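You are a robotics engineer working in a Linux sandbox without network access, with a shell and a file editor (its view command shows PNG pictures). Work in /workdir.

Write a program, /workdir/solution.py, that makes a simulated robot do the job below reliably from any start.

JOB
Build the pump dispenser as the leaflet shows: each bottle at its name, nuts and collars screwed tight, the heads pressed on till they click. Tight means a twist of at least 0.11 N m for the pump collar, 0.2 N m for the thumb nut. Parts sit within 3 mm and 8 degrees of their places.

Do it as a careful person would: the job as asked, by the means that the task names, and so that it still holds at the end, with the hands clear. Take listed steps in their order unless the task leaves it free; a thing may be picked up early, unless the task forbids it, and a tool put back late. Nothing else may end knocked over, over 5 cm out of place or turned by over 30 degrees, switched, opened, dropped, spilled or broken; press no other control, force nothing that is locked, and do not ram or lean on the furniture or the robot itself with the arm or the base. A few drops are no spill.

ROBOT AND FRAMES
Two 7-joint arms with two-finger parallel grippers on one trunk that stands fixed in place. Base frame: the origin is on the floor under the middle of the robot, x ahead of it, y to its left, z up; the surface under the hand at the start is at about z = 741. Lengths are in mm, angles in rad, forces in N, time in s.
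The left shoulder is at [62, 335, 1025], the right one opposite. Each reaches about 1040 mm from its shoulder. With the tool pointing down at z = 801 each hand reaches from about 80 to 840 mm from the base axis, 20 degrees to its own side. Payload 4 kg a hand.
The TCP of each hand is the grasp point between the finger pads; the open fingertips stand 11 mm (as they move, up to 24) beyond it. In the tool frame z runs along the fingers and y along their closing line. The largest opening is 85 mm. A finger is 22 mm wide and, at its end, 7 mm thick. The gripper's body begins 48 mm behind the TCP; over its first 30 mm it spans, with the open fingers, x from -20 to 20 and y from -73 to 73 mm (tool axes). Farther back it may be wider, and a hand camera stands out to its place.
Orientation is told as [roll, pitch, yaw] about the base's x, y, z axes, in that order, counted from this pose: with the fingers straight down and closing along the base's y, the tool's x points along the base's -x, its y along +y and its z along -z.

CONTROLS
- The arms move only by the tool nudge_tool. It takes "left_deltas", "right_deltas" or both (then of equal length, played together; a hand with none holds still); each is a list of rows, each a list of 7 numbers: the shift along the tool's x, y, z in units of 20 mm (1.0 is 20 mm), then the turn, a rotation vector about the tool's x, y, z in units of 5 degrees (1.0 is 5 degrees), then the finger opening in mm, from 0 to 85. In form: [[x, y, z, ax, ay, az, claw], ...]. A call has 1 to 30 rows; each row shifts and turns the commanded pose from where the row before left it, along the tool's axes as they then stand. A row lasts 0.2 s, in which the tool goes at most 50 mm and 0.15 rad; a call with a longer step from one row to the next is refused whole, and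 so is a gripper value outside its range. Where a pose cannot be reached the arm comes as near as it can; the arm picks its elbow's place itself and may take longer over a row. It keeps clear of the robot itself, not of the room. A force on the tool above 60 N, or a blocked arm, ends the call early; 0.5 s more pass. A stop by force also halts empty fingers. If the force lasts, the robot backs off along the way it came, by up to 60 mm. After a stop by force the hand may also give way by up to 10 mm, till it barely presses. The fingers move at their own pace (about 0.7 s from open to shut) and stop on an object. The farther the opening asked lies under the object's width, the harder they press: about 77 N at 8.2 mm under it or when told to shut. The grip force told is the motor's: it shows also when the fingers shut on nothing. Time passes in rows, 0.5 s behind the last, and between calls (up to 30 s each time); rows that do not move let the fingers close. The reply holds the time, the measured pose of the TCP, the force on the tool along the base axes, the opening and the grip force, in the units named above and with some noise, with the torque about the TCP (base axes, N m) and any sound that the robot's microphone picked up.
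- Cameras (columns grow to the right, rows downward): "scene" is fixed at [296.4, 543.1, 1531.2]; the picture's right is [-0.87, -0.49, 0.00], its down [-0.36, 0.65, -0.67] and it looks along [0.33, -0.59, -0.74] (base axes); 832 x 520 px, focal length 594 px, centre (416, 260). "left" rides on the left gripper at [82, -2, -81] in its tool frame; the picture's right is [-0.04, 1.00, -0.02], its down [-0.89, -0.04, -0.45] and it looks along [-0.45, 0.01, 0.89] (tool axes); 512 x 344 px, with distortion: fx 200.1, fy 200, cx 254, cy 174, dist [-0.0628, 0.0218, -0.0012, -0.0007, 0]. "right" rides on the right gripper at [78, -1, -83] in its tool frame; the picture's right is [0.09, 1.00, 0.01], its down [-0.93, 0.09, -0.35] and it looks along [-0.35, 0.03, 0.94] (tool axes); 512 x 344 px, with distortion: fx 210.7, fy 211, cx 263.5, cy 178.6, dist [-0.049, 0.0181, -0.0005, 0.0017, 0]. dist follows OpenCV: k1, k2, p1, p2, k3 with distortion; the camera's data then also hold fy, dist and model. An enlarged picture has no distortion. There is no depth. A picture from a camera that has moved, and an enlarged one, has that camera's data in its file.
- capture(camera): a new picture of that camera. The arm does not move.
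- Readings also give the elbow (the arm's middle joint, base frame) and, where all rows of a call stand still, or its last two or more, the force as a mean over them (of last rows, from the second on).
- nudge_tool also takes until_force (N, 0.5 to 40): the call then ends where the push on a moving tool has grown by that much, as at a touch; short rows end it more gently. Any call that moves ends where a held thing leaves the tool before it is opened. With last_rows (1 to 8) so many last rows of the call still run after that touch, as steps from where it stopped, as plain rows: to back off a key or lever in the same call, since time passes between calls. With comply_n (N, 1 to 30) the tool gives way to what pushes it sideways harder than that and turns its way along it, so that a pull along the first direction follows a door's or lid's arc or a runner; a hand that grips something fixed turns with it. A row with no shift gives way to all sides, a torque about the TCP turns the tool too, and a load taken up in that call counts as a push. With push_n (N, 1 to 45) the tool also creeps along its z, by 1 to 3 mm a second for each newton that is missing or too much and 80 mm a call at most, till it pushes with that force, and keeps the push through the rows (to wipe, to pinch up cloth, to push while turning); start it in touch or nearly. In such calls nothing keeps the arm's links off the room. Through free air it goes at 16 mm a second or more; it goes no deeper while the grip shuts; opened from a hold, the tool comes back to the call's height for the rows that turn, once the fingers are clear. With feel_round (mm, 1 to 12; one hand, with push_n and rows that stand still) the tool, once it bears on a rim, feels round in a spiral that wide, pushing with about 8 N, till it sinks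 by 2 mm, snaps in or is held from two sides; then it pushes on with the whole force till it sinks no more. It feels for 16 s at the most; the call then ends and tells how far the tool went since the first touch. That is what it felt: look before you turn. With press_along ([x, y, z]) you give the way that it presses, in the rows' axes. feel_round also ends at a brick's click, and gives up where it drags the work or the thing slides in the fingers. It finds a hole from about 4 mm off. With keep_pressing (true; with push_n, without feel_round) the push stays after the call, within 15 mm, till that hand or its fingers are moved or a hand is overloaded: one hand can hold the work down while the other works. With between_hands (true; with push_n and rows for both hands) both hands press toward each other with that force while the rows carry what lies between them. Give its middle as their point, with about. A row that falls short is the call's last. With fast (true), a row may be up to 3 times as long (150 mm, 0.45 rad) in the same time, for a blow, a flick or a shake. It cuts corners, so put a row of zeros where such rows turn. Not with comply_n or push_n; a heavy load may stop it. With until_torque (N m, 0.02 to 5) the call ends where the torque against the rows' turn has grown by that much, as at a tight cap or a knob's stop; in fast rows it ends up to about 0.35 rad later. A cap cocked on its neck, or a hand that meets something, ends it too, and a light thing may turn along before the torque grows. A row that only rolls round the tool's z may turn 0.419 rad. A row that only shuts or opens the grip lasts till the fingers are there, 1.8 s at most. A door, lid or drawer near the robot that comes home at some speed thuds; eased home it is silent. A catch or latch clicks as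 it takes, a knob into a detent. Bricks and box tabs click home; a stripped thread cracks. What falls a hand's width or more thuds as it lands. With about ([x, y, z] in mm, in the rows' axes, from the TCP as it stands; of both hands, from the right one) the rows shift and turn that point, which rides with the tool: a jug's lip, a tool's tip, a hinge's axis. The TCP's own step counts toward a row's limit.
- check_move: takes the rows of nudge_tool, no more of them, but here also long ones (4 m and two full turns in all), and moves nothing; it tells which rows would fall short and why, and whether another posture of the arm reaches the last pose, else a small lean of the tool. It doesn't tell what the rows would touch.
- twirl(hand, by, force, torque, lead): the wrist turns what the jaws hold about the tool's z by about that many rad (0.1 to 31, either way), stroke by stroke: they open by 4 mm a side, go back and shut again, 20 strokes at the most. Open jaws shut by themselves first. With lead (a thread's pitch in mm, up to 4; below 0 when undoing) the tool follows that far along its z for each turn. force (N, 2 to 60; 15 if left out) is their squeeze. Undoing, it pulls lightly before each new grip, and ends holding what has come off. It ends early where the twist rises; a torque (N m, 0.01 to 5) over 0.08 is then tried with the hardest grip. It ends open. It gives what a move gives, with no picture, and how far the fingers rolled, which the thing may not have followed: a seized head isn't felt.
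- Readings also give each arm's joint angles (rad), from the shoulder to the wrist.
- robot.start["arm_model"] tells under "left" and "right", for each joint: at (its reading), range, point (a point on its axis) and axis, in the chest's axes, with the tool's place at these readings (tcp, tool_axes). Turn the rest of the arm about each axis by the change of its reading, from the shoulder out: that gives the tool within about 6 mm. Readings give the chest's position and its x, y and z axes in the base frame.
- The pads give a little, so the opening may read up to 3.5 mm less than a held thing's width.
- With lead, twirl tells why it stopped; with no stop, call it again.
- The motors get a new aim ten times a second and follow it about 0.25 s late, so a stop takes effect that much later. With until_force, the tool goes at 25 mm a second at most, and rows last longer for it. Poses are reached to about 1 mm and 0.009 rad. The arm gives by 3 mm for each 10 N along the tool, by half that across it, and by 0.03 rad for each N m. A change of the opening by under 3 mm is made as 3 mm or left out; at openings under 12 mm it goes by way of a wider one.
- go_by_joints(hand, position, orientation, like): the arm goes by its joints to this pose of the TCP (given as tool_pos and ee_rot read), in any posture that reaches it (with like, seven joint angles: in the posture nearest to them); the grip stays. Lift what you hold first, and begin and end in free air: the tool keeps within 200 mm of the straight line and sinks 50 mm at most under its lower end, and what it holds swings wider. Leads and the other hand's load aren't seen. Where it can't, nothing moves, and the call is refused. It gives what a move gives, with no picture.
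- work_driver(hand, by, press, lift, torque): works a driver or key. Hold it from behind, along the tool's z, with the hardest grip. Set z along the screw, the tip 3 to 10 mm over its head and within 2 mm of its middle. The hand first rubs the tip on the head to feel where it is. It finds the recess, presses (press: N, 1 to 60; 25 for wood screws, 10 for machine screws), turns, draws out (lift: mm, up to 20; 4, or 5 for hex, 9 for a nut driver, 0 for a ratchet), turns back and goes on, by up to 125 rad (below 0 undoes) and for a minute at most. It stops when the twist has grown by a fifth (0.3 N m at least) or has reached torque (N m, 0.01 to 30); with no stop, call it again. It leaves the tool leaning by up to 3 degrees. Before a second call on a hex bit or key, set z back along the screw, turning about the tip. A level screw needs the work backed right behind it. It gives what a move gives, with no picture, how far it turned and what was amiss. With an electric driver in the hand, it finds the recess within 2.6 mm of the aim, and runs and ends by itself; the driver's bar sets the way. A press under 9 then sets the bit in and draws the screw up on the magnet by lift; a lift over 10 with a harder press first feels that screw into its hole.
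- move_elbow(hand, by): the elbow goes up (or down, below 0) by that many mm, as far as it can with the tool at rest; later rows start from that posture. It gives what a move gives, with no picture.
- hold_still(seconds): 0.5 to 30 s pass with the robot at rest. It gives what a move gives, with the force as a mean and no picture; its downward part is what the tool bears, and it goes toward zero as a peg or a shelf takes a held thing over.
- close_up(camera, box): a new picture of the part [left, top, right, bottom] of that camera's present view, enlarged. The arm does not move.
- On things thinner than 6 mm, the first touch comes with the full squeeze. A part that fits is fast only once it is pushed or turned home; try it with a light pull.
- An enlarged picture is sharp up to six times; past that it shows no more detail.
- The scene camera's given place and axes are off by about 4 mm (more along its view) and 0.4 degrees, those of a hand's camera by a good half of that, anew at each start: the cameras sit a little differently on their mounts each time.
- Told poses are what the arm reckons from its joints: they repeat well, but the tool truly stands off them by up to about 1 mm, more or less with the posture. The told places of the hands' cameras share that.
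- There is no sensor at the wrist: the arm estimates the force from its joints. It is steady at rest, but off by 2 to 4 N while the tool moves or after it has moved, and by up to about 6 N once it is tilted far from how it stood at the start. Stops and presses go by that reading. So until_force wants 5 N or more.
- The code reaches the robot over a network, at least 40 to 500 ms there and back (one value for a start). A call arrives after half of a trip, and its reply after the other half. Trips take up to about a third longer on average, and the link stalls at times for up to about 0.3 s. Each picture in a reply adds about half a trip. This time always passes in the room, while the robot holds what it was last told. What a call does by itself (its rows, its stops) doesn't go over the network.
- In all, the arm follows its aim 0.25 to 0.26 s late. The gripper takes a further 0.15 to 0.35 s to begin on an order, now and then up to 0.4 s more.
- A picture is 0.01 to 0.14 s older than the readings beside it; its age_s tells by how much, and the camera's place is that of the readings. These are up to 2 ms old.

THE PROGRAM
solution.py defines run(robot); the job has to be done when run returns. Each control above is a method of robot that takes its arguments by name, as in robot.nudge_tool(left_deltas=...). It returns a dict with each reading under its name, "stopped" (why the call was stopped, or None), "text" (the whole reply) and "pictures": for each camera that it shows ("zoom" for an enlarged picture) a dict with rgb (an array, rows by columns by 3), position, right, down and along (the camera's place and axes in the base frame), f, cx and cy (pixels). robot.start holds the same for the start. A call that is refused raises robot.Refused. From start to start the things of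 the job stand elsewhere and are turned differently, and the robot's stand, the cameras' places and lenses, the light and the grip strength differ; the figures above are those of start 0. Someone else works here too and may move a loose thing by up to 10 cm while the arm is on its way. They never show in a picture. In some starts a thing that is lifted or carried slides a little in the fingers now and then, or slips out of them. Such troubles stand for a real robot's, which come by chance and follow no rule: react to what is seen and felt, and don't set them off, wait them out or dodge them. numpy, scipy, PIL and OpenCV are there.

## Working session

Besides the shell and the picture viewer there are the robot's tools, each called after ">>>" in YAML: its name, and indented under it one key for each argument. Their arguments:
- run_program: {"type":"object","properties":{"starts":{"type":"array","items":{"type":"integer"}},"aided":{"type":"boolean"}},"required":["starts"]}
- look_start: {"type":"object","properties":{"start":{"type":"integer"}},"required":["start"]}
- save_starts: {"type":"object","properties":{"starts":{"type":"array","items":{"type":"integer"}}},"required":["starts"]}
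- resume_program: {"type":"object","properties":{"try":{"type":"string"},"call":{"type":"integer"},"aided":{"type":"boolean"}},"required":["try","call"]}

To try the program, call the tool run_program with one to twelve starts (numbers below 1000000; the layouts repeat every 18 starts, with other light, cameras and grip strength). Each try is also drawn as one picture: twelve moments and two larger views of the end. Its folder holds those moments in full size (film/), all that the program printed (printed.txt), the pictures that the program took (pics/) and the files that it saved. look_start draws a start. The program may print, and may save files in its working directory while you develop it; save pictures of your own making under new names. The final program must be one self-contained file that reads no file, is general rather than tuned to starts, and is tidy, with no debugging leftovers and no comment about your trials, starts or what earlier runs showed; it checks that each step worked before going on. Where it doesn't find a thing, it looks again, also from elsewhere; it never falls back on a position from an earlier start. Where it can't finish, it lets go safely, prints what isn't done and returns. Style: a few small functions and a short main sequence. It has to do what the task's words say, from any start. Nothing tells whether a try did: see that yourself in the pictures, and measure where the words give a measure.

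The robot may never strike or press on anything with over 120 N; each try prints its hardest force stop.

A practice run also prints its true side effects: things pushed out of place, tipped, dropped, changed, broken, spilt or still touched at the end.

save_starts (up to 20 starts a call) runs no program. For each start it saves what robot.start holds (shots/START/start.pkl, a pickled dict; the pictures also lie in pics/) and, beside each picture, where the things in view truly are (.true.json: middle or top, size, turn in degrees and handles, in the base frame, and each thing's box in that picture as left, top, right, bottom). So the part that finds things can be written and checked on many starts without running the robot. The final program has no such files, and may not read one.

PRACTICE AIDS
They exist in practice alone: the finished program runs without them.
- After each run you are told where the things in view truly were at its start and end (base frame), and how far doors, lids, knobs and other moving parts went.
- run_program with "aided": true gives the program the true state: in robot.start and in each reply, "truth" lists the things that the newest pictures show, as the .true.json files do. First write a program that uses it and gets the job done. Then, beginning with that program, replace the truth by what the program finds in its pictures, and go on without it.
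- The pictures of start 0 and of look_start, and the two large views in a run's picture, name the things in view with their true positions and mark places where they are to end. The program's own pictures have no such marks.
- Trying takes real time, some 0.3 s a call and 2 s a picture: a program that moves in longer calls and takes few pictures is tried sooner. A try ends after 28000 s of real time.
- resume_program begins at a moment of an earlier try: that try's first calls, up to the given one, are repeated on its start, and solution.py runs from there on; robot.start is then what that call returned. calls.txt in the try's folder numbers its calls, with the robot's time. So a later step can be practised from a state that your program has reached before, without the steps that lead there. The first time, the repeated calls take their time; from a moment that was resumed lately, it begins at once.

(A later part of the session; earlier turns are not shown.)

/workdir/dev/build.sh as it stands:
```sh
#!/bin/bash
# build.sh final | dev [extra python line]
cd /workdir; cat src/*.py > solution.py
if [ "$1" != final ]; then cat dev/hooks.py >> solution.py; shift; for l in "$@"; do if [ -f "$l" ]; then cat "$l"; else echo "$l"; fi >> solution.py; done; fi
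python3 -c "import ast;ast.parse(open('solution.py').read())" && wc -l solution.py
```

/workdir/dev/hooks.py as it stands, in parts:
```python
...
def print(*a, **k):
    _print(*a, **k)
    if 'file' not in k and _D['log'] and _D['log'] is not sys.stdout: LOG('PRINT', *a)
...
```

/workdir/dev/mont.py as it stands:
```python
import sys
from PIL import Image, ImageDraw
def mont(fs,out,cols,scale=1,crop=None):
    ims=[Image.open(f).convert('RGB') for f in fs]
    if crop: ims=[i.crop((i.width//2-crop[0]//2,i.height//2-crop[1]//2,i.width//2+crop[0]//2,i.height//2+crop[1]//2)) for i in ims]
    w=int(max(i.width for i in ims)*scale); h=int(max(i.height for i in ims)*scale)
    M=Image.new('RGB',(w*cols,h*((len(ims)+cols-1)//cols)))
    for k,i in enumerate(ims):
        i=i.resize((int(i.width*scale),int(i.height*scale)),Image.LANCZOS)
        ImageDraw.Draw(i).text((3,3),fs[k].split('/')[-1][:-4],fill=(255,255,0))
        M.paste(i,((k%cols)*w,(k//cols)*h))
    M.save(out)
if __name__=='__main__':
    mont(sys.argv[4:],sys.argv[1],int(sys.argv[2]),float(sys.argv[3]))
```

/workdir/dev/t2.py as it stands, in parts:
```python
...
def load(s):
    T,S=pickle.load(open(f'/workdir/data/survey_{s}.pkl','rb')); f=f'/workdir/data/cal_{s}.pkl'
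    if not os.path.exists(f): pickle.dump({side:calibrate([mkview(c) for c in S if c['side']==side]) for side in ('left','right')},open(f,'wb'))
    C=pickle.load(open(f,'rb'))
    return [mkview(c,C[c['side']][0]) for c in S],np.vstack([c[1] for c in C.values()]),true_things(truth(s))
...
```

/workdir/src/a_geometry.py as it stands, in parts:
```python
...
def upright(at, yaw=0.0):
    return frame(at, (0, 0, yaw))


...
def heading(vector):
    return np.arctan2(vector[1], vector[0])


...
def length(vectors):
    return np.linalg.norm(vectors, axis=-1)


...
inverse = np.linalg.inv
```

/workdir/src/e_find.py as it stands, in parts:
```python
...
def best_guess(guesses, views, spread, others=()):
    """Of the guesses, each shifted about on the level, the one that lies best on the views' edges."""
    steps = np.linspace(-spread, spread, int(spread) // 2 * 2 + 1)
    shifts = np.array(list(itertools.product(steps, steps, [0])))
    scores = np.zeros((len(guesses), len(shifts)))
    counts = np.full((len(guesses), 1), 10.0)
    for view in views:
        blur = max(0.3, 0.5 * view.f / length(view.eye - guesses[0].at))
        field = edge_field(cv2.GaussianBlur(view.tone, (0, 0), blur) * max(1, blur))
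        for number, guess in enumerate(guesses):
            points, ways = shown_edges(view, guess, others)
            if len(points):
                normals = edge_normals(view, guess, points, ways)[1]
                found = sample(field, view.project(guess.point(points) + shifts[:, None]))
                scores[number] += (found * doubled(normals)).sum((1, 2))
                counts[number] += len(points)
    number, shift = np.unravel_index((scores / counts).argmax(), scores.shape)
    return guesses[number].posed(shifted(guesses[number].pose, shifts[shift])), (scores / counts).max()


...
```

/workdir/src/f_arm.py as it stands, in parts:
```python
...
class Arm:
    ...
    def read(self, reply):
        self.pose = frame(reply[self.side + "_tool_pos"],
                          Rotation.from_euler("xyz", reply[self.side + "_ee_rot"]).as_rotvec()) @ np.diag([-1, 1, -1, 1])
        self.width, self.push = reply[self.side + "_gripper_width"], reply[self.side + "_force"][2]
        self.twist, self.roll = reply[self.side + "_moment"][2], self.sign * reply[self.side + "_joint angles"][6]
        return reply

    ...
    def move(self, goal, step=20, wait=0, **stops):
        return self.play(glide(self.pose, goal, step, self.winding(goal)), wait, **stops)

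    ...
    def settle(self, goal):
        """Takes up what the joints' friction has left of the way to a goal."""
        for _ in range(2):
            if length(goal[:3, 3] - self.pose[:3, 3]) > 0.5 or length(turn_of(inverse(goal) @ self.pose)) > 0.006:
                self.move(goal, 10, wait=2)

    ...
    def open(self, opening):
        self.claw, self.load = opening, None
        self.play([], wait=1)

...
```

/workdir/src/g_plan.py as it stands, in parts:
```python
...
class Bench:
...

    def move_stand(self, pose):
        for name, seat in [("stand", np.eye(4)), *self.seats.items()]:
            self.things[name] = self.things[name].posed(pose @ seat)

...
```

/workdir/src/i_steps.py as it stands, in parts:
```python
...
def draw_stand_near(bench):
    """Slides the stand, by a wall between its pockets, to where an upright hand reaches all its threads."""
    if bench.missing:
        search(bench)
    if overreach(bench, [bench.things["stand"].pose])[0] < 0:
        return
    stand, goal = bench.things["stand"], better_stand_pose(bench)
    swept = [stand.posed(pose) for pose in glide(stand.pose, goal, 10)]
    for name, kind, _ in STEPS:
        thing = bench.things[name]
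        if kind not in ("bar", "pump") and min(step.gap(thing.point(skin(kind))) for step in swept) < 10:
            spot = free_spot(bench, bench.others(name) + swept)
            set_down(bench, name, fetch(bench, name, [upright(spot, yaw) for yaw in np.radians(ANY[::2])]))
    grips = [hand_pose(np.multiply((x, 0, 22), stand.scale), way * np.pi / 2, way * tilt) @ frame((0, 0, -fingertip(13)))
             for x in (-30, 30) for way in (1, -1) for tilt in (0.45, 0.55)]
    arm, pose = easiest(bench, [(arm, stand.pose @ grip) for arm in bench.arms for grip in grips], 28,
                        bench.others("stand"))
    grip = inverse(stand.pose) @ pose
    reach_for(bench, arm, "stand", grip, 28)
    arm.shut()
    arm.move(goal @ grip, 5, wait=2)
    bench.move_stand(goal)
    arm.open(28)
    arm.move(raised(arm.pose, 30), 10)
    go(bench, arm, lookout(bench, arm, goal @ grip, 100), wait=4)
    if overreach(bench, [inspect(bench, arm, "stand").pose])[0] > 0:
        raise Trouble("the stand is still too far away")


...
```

View /tmp/a.png

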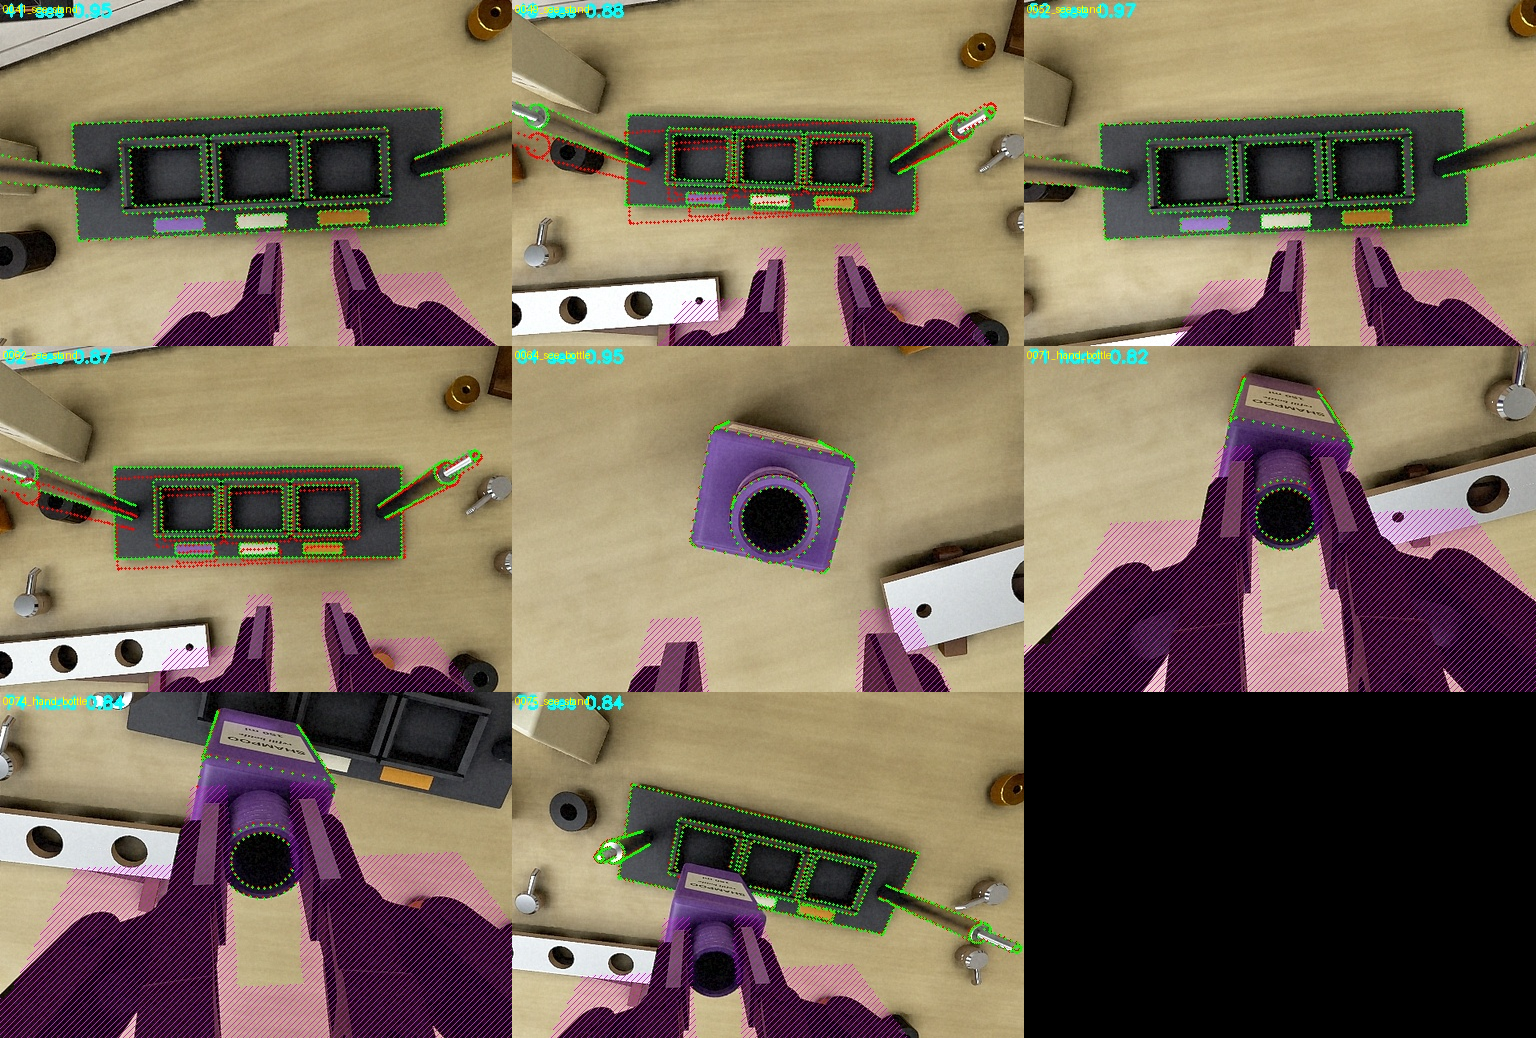

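```bash
cd /workdir && cat > dev/ed.py <<'EOF'
def sub(f,a,b):
    import glob
    f=glob.glob('/workdir/src/%s_*.py'%f)[0] if len(f)==1 else f
    s=open(f).read(); assert s.count(a)==1,(f,a,s.count(a)); open(f,'w').write(s.replace(a,b))
def cut(f,a,b,new):
    import glob
    f=glob.glob('/workdir/src/%s_*.py'%f)[0] if len(f)==1 else f
    s=open(f).read(); i=s.index(a); j=s.index(b,i+1) if b else len(s); open(f,'w').write(s[:i]+new+s[j:])
EOF
python3 - <<'EOF'
exec(open('/workdir/dev/ed.py').read())
sub('e','blur = max(0.3, 0.5 * view.f / length(view.eye - guesses[0].at))','blur = max(0.3, 0.5 * float(view.f / length(view.eye - guesses[0].at)))')
sub('i','''    arm.move(goal @ grip, 5, wait=2)
    bench.move_stand(goal)
''','''    arm.move(goal @ grip, 5, wait=2)
    arm.settle(goal @ grip)
    bench.move_stand(arm.pose @ inverse(grip))
''')
sub('g','''    def move_stand(self, pose):
''','''    def move_stand(self, pose):
        pose = upright((*pose[:2, 3], self.table), heading(pose[:, 0]))
''')
EOF
dev/build.sh dev
```

```text
1372 solution.py
```

>>> run_program:
  starts: [3,0,1,2]
  aided: true

```text
start 3: the program ran to its end; ended at 363 s after 203 calls; force stops 0; side effects: pd bar is still touched; picture: runs/026_start3/film.png
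truly, at the start (base frame, mm): dispenser stand middle [720.0, -83.0, 804.0], turned -100.0 degrees; shampoo refill bottle middle [648.0, 239.0, 799.0], turned -68.0 degrees; dip tube pump middle [765.0, -317.0, 815.0], turned 87.0 degrees; conditioner refill bottle middle [741.0, 176.0, 799.0], turned 75.0 degrees; dip tube pump middle [766.0, -368.0, 815.0], turned 14.0 degrees; body wash refill bottle middle [816.0, 129.0, 799.0], turned 91.0 degrees; dip tube pump middle [767.0, -419.0, 815.0], turned -177.0 degrees; locking bar middle [532.0, 168.0, 751.0], turned -90.0 degrees; pump collar middle [680.0, 124.0, 747.0], turned -61.0 degrees; pump head middle [519.0, -368.0, 744.0], turned -100.0 degrees; pump collar middle [680.0, -276.0, 747.0], turned -107.0 degrees; pump head middle [519.0, -314.0, 744.0], turned -73.0 degrees; pump collar middle [675.0, -407.0, 747.0], turned -95.0 degrees; pump head middle [642.0, 37.0, 744.0], turned 88.0 degrees; thumb nut middle [486.0, -114.0, 743.0], turned -84.0 degrees; thumb nut middle [581.0, -202.0, 743.0], turned -87.0 degrees
truly, at the end (base frame, mm): dispenser stand middle [702.0, -115.0, 804.0], turned -76.0 degrees; shampoo refill bottle middle [687.0, -53.0, 814.0], turned -76.0 degrees; dip tube pump middle [765.0, -317.0, 815.0], turned 87.0 degrees; conditioner refill bottle middle [702.0, -114.0, 814.0], turned 104.0 degrees; dip tube pump middle [766.0, -368.0, 815.0], turned 14.0 degrees; body wash refill bottle middle [718.0, -176.0, 814.0], turned 103.0 degrees; dip tube pump middle [767.0, -419.0, 815.0], turned -177.0 degrees; locking bar middle [400.0, -480.0, 1008.0], turned 180.0 degrees; pump collar middle [680.0, 124.0, 747.0], turned -61.0 degrees; pump head middle [519.0, -368.0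, 744.0], turned -100.0 degrees; pump collar middle [441.0, -19.0, 747.0], turned -137.0 degrees; pump head middle [519.0, -314.0, 744.0], turned -73.0 degrees; pump collar middle [675.0, -407.0, 747.0], turned -95.0 degrees; pump head middle [562.0, -57.0, 744.0], turned 60.0 degrees; thumb nut middle [486.0, -114.0, 743.0], turned -84.0 degrees; thumb nut middle [581.0, -202.0, 743.0], turned -87.0 degrees
Trouble: the stand is not where it was
Trouble: the stand is not where it was
Trouble: the stand is not where it was
Trouble: the stand is not where it was
Trouble: the stand is not where it was
Trouble: the stand is not where it was
Trouble: the stand is not where it was
Not done: bar 1, nut 1, nut 2, pump 1, pump 2, pump 3, collar 1, collar 2, collar 3, head 1, head 2, head 3

start 0: the program ran to its end; ended at 277 s after 157 calls; force stops 0; side effects: pd bar is still touched; picture: runs/026_start0/film.png
truly, at the start (base frame, mm): dispenser stand middle [711.0, -32.0, 808.0], turned -106.0 degrees; shampoo refill bottle middle [660.0, 350.0, 803.0], turned -121.0 degrees; dip tube pump middle [787.0, -313.0, 818.0], turned -95.0 degrees; conditioner refill bottle middle [782.0, 160.0, 803.0], turned -114.0 degrees; dip tube pump middle [769.0, -359.0, 818.0], turned -54.0 degrees; body wash refill bottle middle [714.0, 253.0, 803.0], turned -79.0 degrees; dip tube pump middle [751.0, -405.0, 818.0], turned 135.0 degrees; locking bar middle [566.0, 177.0, 756.0], turned 87.0 degrees; pump collar middle [713.0, 161.0, 752.0], turned -94.0 degrees; pump head middle [665.0, -248.0, 749.0], turned -147.0 degrees; pump collar middle [494.0, -212.0, 752.0], turned -114.0 degrees; pump head middle [586.0, -272.0, 749.0], turned -64.0 degrees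; pump collar middle [666.0, -389.0, 752.0], turned -101.0 degrees; pump head middle [633.0, 207.0, 749.0], turned 74.0 degrees; thumb nut middle [769.0, -239.0, 748.0], turned -106.0 degrees; thumb nut middle [515.0, -122.0, 748.0], turned -97.0 degrees
truly, at the end (base frame, mm): dispenser stand middle [676.0, -24.0, 808.0], turned -95.0 degrees; shampoo refill bottle middle [681.0, 37.0, 818.0], turned -95.0 degrees; dip tube pump middle [787.0, -313.0, 818.0], turned -95.0 degrees; conditioner refill bottle middle [677.0, -24.0, 818.0], turned -96.0 degrees; dip tube pump middle [769.0, -359.0, 818.0], turned -54.0 degrees; body wash refill bottle middle [670.0, -86.0, 818.0], turned -95.0 degrees; dip tube pump middle [751.0, -405.0, 818.0], turned 135.0 degrees; locking bar middle [401.0, -481.0, 1009.0], turned 0.0 degrees; pump collar middle [713.0, 161.0, 752.0], turned -94.0 degrees; pump head middle [665.0, -248.0, 749.0], turned -147.0 degrees; pump collar middle [494.0, -212.0, 752.0], turned -114.0 degrees; pump head middle [586.0, -272.0, 749.0], turned -64.0 degrees; pump collar middle [666.0, -389.0, 752.0], turned -101.0 degrees; pump head middle [633.0, 207.0, 749.0], turned 74.0 degrees; thumb nut middle [769.0, -239.0, 748.0], turned -106.0 degrees; thumb nut middle [515.0, -122.0, 748.0], turned -97.0 degrees
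Trouble: the stand is not where it was
Trouble: the stand is not where it was
Trouble: the stand is not where it was
Trouble: the stand is not where it was
Trouble: the stand is not where it was
Trouble: the stand is not where it was
Trouble: the stand is not where it was
Not done: bar 1, nut 1, nut 2, pump 1, pump 2, pump 3, collar 1, collar 2, collar 3, head 1, head 2, head 3

start 1: the program ran to its end; ended at 771 s after 435 calls; force stops 0; side effects: pd bottle2 is still touched; picture: runs/026_start1/film.png
truly, at the start (base frame, mm): dispenser stand middle [718.0, -43.0, 805.0], turned -66.0 degrees; shampoo refill bottle middle [825.0, 160.0, 800.0], turned -111.0 degrees; dip tube pump middle [781.0, -298.0, 814.0], turned -130.0 degrees; conditioner refill bottle middle [645.0, 352.0, 800.0], turned -95.0 degrees; dip tube pump middle [769.0, -341.0, 814.0], turned -50.0 degrees; body wash refill bottle middle [748.0, 266.0, 800.0], turned -84.0 degrees; dip tube pump middle [756.0, -384.0, 814.0], turned 11.0 degrees; locking bar middle [545.0, 163.0, 757.0], turned -151.0 degrees; pump collar middle [685.0, -232.0, 755.0], turned -75.0 degrees; pump head middle [474.0, -209.0, 752.0], turned -126.0 degrees; pump collar middle [629.0, -305.0, 755.0], turned -91.0 degrees; pump head middle [711.0, 175.0, 752.0], turned -108.0 degrees; pump collar middle [612.0, -198.0, 755.0], turned -100.0 degrees; pump head middle [562.0, -424.0, 752.0], turned -63.0 degrees; thumb nut middle [665.0, -396.0, 751.0], turned -45.0 degrees; thumb nut middle [685.0, 140.0, 751.0], turned -87.0 degrees
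truly, at the end (base frame, mm): dispenser stand middle [726.0, -64.0, 805.0], turned -60.0 degrees; shampoo refill bottle middle [698.0, -16.0, 813.0], turned -60.0 degrees; dip tube pump middle [781.0, -298.0, 814.0], turned -130.0 degrees; conditioner refill bottle middle [725.0, -64.0, 813.0], turned -60.0 degrees; dip tube pump middle [769.0, -341.0, 814.0], turned -50.0 degrees; body wash refill bottle middle [385.0, 480.0, 977.0], turned -75.0 degrees; dip tube pump middle [756.0, -384.0, 814.0], turned 11.0 degrees; locking bar middle [545.0, 163.0, 757.0], turned -151.0 degrees; pump collar middle [685.0, -232.0, 755.0], turned -75.0 degrees; pump head middle [474.0, -209.0, 752.0], turned -126.0 degrees; pump collar middle [629.0, -305.0, 755.0], turned -91.0 degrees; pump head middle [711.0, 175.0, 752.0], turned -108.0 degrees; pump collar middle [612.0, -198.0, 755.0], turned -100.0 degrees; pump head middle [562.0, -424.0, 752.0], turned -63.0 degrees; thumb nut middle [665.0, -396.0, 751.0], turned -45.0 degrees; thumb nut middle [685.0, 140.0, 751.0], turned -87.0 degrees
Trouble: the bottle 3 does not go into its place
Trouble: the bottle 3 does not go into its place
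Trouble: the bottle 3 does not go into its place
Trouble: the bottle 3 does not go into its place
Trouble: the bottle 3 does not go into its place
Trouble: the bottle 3 does not go into its place
Trouble: the bottle 3 does not go into its place
Not done: bottle 3, bar 1, nut 1, nut 2, pump 1, pump 2, pump 3, collar 1, collar 2, collar 3, head 1, head 2, head 3

start 2: the program ran to its end; ended at 316 s after 153 calls; force stops 0; side effects: pd bar is still touched; picture: runs/026_start2/film.png
truly, at the start (base frame, mm): dispenser stand middle [691.0, -90.0, 808.0], turned -105.0 degrees; shampoo refill bottle middle [750.0, 105.0, 803.0], turned -88.0 degrees; dip tube pump middle [700.0, -338.0, 818.0], turned 133.0 degrees; conditioner refill bottle middle [755.0, 307.0, 803.0], turned -93.0 degrees; dip tube pump middle [713.0, -388.0, 818.0], turned -58.0 degrees; body wash refill bottle middle [769.0, 174.0, 803.0], turned -84.0 degrees; dip tube pump middle [726.0, -438.0, 818.0], turned 37.0 degrees; locking bar middle [571.0, 134.0, 750.0], turned -141.0 degrees; pump collar middle [554.0, -208.0, 750.0], turned -127.0 degrees; pump head middle [563.0, -274.0, 747.0], turned -115.0 degrees; pump collar middle [619.0, -337.0, 750.0], turned -95.0 degrees; pump head middle [458.0, -363.0, 747.0], turned -122.0 degrees; pump collar middle [643.0, -477.0, 750.0], turned -78.0 degrees; pump head middle [685.0, 93.0, 747.0], turned -54.0 degrees; thumb nut middle [539.0, -336.0, 746.0], turned -102.0 degrees; thumb nut middle [719.0, 166.0, 746.0], turned -74.0 degrees
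truly, at the end (base frame, mm): dispenser stand middle [673.0, -97.0, 808.0], turned -93.0 degrees; shampoo refill bottle middle [676.0, -32.0, 818.0], turned -93.0 degrees; conditioner refill bottle middle [673.0, -97.0, 818.0], turned -93.0 degrees; body wash refill bottle middle [669.0, -161.0, 818.0], turned -93.0 degrees; locking bar middle [401.0, -481.0, 1009.0], turned -180.0 degrees; pump collar middle [554.0, -208.0, 750.0], turned -127.0 degrees; pump head middle [563.0, -274.0, 747.0], turned -115.0 degrees; pump collar middle [619.0, -337.0, 750.0], turned -95.0 degrees; pump head middle [458.0, -363.0, 747.0], turned -122.0 degrees; pump collar middle [643.0, -477.0, 750.0], turned -78.0 degrees; pump head middle [685.0, 93.0, 747.0], turned -54.0 degrees; thumb nut middle [539.0, -336.0, 746.0], turned -102.0 degrees; thumb nut middle [719.0, 166.0, 746.0], turned -74.0 degrees; pump rack middle [713.0, -388.0, 797.0], turned -76.0 degrees
Trouble: the stand is not where it was
Trouble: the stand is not where it was
Trouble: the stand is not where it was
Trouble: the stand is not where it was
Trouble: the stand is not where it was
Trouble: the stand is not where it was
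Trouble: the stand is not where it was
Not done: bar 1, nut 1, nut 2, pump 1, pump 2, pump 3, collar 1, collar 2, collar 3, head 1, head 2, head 3
```

```bash
cd /workdir; tail -qn1 runs/026*/log.txt; grep -v 'find\|WITHDRAW' runs/026_start1/log.txt | cut -c1-150 | sed -n 6,62p; grep -A14 'FIT_PART bar' runs/026_start0/log.txt | head -16;  python3 dev/mont.py /tmp/a.png 3 1 $(ls runs/026_start0/dbg/* | grep -A3 see_bar | head -4) $(ls runs/026_start1/dbg/* | tail -2)
```

```text
 157  277.0 END real 286
 435  770.5 END real 819
 153  315.8 END real 312
 203  363.2 END real 367
  51  129.4    see stand@[689.4 -43.2 744.4] y-69.3 l0.0 moved [ 0.5 -0.5  0. ] 0.1 share 0.77
  51  129.4 FIT_PART bottle 1 bottle -60
  51  129.4 PICK_UP bottle 1 left side-105 tilt20
  53  134.6    see bottle@[825.  160.1 744.4] y69.1 l0.0 moved [0.4 0.1 0. ] 0.3 share 0.95
  55  138.6    feel False off [ 0.4  1.4 -0.4] push -0.4
  58  142.6    shut 20.9 at [819.8 164.2 861.6] roll 0.4
  60  143.6    hand bottle shift [-0.1 -0.2  0.1] turn [-0.6 -0.5 -0.4] share 0.83
  61  145.2 INSERT left bottle 1 -60
  63  150.8    hand bottle shift [ 0.1 -0.1 -0.1] turn [-0.8 -0.6 -0.3] share 0.80
  64  150.8    see stand@[689.3 -42.9 744.4] y-69.3 l0.0 moved [-0.1  0.3  0. ] 0.0 share 0.77
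  66  155.9    feel False off [ 0.5 -0.8  5.6] push 6.6
  70  161.0    see bottle@[669.5   8.4 757.4] y111.8 l0.0 moved [-0.1 -0.7  0. ] 1.1 share 0.81
  70  161.0 FIT_PART bottle 2 bottle 0
  70  161.0 PICK_UP bottle 2 left side-120 tilt10
  72  165.2    see bottle@[644.6 352.4 744.4] y84.8 l0.0 moved [0.1 0.1 0. ] 0.1 share 0.81
  74  169.2    feel False off [0.6 0.4 0.8] push 0.3
  77  173.2    shut 21.6 at [642.5 354.4 860.6] roll 0.4
  79  174.3    hand bottle shift [-1.4 -0.4  0.8] turn [-0.1  0.3  0. ] share 0.78
  80  175.8 INSERT left bottle 2 0
  82  181.5    hand bottle shift [-0.5 -0.4 -0.5] turn [-0.1  0.  -0. ] share 0.83
  83  181.5    see stand@[689.5 -42.9 744.4] y-69.2 l0.0 moved [-0.7  0.3  0. ] -1.1 share 0.78
  87  190.4    feel False off [0.3 0.  6. ] push 6.3
  91  195.4    see bottle@[689.5 -42.9 757.4] y109.6 l0.0 moved [0. 0. 0.] -1.1 share 0.81
  91  195.4 FIT_PART bottle 3 bottle 60
  91  195.4 PICK_UP bottle 3 left side59 tilt20
  93  200.3    see bottle@[748.2 266.7 744.4] y-84.1 l0.0 moved [0.1 0.2 0. ] 0.9 share 0.97
  95  204.4    feel False off [ 0.7  0.5 -0.3] push 0.0
  98  208.4    shut 21.6 at [743.2 268.5 861.2] roll 0.1
 100  209.5    hand bottle shift [-0.6  0.5 -0. ] turn [-0.1 -0.3 -0. ] share 0.87
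 101  211.0 INSERT left bottle 3 60
 103  216.7    hand bottle shift [-1.3  0.3  0.4] turn [0.2 0.3 0.1] share 0.77
 104  216.7    see stand@[689.5 -42.9 744.4] y-69.3 l0.0 moved [-0.  -0.1  0. ] 1.1 share 0.76
 106  222.7    feel True off [-0.2 -0.4 19.1] push 0.0
 109  227.8    hand bottle shift [-1.6 -0.5  0.5] turn [ 0.1 -0.5 -0.1] share 0.43
 110  227.8    see stand@[694.9 -41.1 744.4] y-66.8 l0.0 moved [ 5.3  1.8 -0. ] 2.5 share 0.74
 114  236.1    feel True off [ 0.4 -0.  17.8] push 2.0
 117  241.4    hand bottle shift [-0.7 -0.2  1. ] turn [-0.2  0.2  0. ] share 0.37
 118  241.4    see stand@[694.6 -41.  744.4] y-66.9 l0.0 moved [-0.3  0.1  0. ] -0.0 share 0.76
 121  248.6    feel True off [-0.  -0.3 16.8] push 1.1
 124  253.8    hand bottle shift [ 1.2  0.3 -3. ] turn [-0.2  0.2  0. ] share 0.32
 125  253.8    see stand@[694.7 -41.  744.4] y-66.8 l0.0 moved [0.1 0.1 0. ] 0.0 share 0.75
 129  262.1    feel True off [ 0.4 -1.2 19. ] push 0.6
 132  267.6    hand bottle shift [ 0.4  0.5 -1.6] turn [-0.1  0.4  0.1] share 0.29
 133  267.6    see stand@[694.9 -41.1 744.4] y-66.8 l0.0 moved [ 0.2 -0.2  0. ] 0.0 share 0.73
 137  275.9    feel True off [ 0.4  0.3 20.5] push 1.1
 140  281.3    hand bottle shift [ 2.2 -0.6 -2.9] turn [-0.  -1.5  0.1] share 0.31
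 141  281.3    see stand@[694.9 -41.2 744.4] y-66.9 l0.0 moved [-0. -0.  0.] -0.0 share 0.75
 145  289.5    feel True off [ 0.5 -0.1 24.6] push 0.3
 146  290.5 PRINT Trouble: the bottle 3 does not go into its place
 147  292.4 FIT_PART bottle 3 bottle 60
 147  292.4 INSERT left bottle 3 60
 149  295.5    hand bottle shift [ 3.3 -0.4 -2.1] turn [-0.  -2.4  0.1] share 0.24
 150  295.5    see stand@[694.7 -41.1 744.4] y-66.9 l0.0 moved [-0.2  0.1  0. ] -0.0 share 0.73
 154  303.5    feel True off [-0.4 -0.1 27.9] push 1.7
 157  308.4    hand bottle shift [0.6 0.2 1.1] turn [ 0.1 -1.1 -0. ] share 0.33
 158  308.4    see stand@[694.7 -41.3 744.4] y-66.9 l0.0 moved [-0.1 -0.2  0. ] -0.0 share 0.73
 160  313.8    feel True off [ 1.2 -0.4 26.9] push -0.3
 117  218.9 FIT_PART bar 1 bar 0
 117  218.9 PICK_UP bar 1 right side0 tilt10
 120  229.2    see bar@[565.4 177.1 752.8] y87.4 l0.3 moved [-0.9 -0.3  0.7] -0.0 share 0.98
 122  233.1    feel False off [-0.4  0.4  0.2] push 1.7
 125  237.4    shut 39.1 at [565.9 173.8 777.4] roll -0.5
 127  238.3    hand bar shift [-0.1  0.3  0.4] turn [ 0.   0.3 -0. ] share 0.99
 128  240.0 INSERT right bar 1 0
 130  243.2    hand bar shift [-0.6  0.2  0.3] turn [-0.   0.5 -0. ] share 0.93
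 131  243.2    see stand@[680.5 -19.4 740.9] y-95.2 l0.0 moved [4.4 3.9 0. ] -0.0 share 0.35
 131  243.2 PRINT Trouble: the stand is not where it was
 131  243.2 WITHDRAW
 132  246.0 FIT_PART bar 1 bar 0
 132  246.0 INSERT right bar 1 0
 134  248.0    hand bar shift [-0.1  0.3  0.2] turn [-0.   0.3  0. ] share 0.94
 135  248.0    see stand@[675.8 -24.  740.9] y-95.2 l0.0 moved [-0.3 -0.7  0. ] -0.0 share 0.38
 135  248.0 PRINT Trouble: the stand is not where it was
```

View /tmp/a.png

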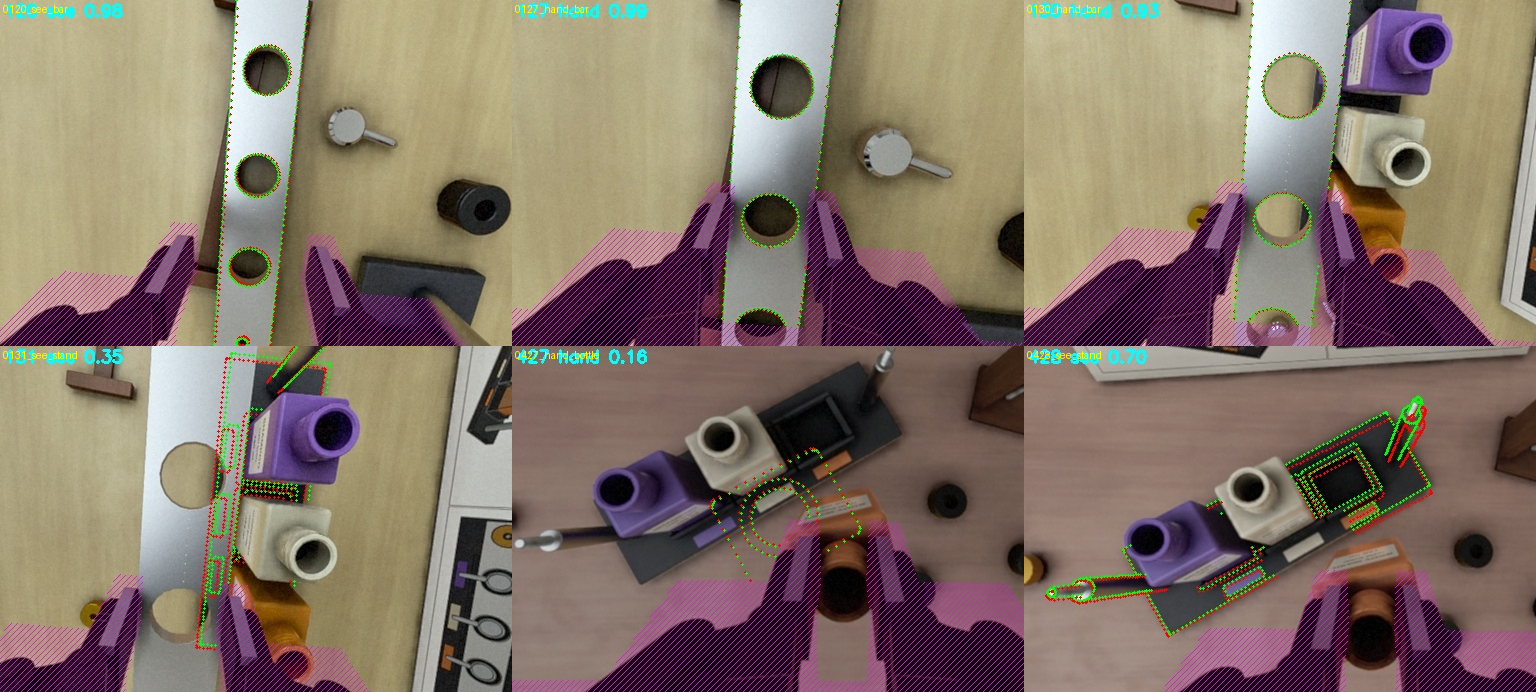

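```bash
cd /workdir && cat > dev/tape.py <<'EOF'
import pickle,sys,glob,numpy as np
np.set_printoptions(precision=1,suppress=True,linewidth=200)
def read_tape(path):
    out=[]
    with open(path,'rb') as f:
        while True:
            try: out.append(pickle.load(f))
            except Exception: return out
if __name__=='__main__':
    T=read_tape(glob.glob('/workdir/runs/%s/tape.pkl'%sys.argv[1])[0]); side='left'
    for i in range(int(sys.argv[2]),min(int(sys.argv[3])+1,len(T))):
        n,kw,r=T[i]; side='left' if 'left_deltas' in kw or 'left' in kw.values() else 'right'
        if isinstance(r,str): print(i,n,r); continue
        if side+'_tool_pos' in r:
            d=np.array(kw.get(side+'_deltas',[[0]*7]))
            print(i,n[:5],len(d),d[:,:3].sum(0)*20,'t',r['time_s'],r[side+'_tool_pos'],'F',r[side+'_force'],'M',r[side+'_moment'],'w',r[side+'_gripper_width'],(r['stopped'] or '')[:70],[l for l in r['text'].split('\n') if 'heard' in l] or '')
        elif len(sys.argv)>4: print(i,n,[(t['name'][:9],t['centre'],t['yaw'],t['tilt']) for t in r.get('truth',[]) if any(a in t['name'] for a in sys.argv[4:])])
EOF
python3 dev/tape.py 026_start1 98 114 body stand; python3 dev/tape.py 026_start1 64 67; python3 dev/mont.py /tmp/a.png 2 1.3 runs/026_start1/dbg/010[349]* runs/026_start1/dbg/0110*
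```

```text
98 nudge 1 [0. 0. 0.] t 208.4 [743.2, 268.5, 861.2] F [-0.6, -0.4, -0.1] M [-0.02, -0.16, 0.02] w 21.6  
99 nudge 2 [0. 0. 0.] t 209.5 [743.2, 268.5, 861.2] F [-0.7, -0.3, -0.1] M [0.01, -0.19, 0.04] w 21.6  
100 close_up [('dispenser', [690.0, -43.0, 805.0], -69.0, 0), ('body wash', [748.0, 266.0, 800.0], -84.0, 0)]
101 nudge 3 [ 10.   -0.1 -28.1] t 211.0 [742.3, 268.2, 891.8] F [0.4, -1.4, -0.8] M [0.22, -0.09, 0.05] w 21.6  
102 nudge 24 [ 44.1 364.1 -70.1] t 216.7 [647.6, -84.0, 970.9] F [-0.6, -1.2, -0.6] M [0.07, -0.25, 0.12] w 21.6  
103 close_up [('dispenser', [690.0, -43.0, 805.0], -69.0, 0), ('body wash', [653.0, -85.0, 910.0], -71.0, 0)]
104 close_up [('dispenser', [690.0, -43.0, 805.0], -69.0, 0), ('body wash', [653.0, -85.0, 910.0], -71.0, 0)]
105 nudge 12 [29.1  1.2 88.9] t 220.8 [703.3, -94.9, 896.2] F [0.0, -0.5, 0.5] M [0.02, -0.07, 0.09] w 21.6  
106 nudge 7 [-8.5 -0.1 25. ] t 222.7 [703.2, -95.3, 888.9] F [-0.9, -0.5, 0.0] M [-0.04, -0.31, 0.06] w 21.6 stopped in row 6 (left hand): the force on the tool changed by as much 
107 nudge 2 [  4.3  -0.4 -12. ] t 223.8 [703.1, -94.5, 902.1] F [0.1, -1.4, -0.3] M [0.09, -0.08, 0.09] w 21.6  
108 nudge 13 [-28.5   0.8 -83.5] t 227.8 [649.6, -86.7, 971.5] F [-0.4, 0.6, 0.1] M [-0.29, -0.15, 0.08] w 21.2  
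109 close_up [('dispenser', [695.0, -41.0, 805.0], -67.0, 0), ('body wash', [653.0, -87.0, 911.0], -79.0, 0)]
110 close_up [('dispenser', [695.0, -41.0, 805.0], -67.0, 0), ('body wash', [653.0, -87.0, 911.0], -79.0, 0)]
111 nudge 12 [35.1 -2.2 90.2] t 231.9 [711.8, -93.3, 897.3] F [0.3, -0.8, -0.5] M [0.12, -0.05, 0.02] w 21.2  
112 nudge 3 [-0.1  0.2 -0.2] t 233.1 [711.8, -93.4, 897.3] F [0.6, -1.1, -0.6] M [0.13, -0.03, 0.07] w 21.2  
113 nudge 3 [-0.1  0.1 -0.2] t 234.4 [711.9, -93.4, 898.3] F [1.3, -0.8, -0.2] M [0.1, 0.07, -0.01] w 21.2  
114 nudge 7 [-9.3 -0.1 26. ] t 236.1 [712.0, -93.5, 888.5] F [-0.2, 0.1, 2.0] M [0.05, -0.01, 0.01] w 21.2 stopped in row 5 (left hand): the force on the tool changed by as much 
65 nudge 6 [26.9  0.2 25.8] t 153.9 [663.2, 8.7, 895.6] F [-0.4, 0.9, 0.6] M [-0.26, -0.13, -0.05] w 20.9  
66 nudge 7 [-9.4 -0.1 24.8] t 155.9 [663.3, 7.9, 874.7] F [-0.6, 0.5, 6.6] M [0.04, 0.18, 0.1] w 20.9  
67 nudge 1 [0. 0. 0.] t 157.6 [663.0, 8.0, 874.6] F [0.2, 0.0, 0.2] M [-0.08, -0.04, 0.09] w 37.6  
```

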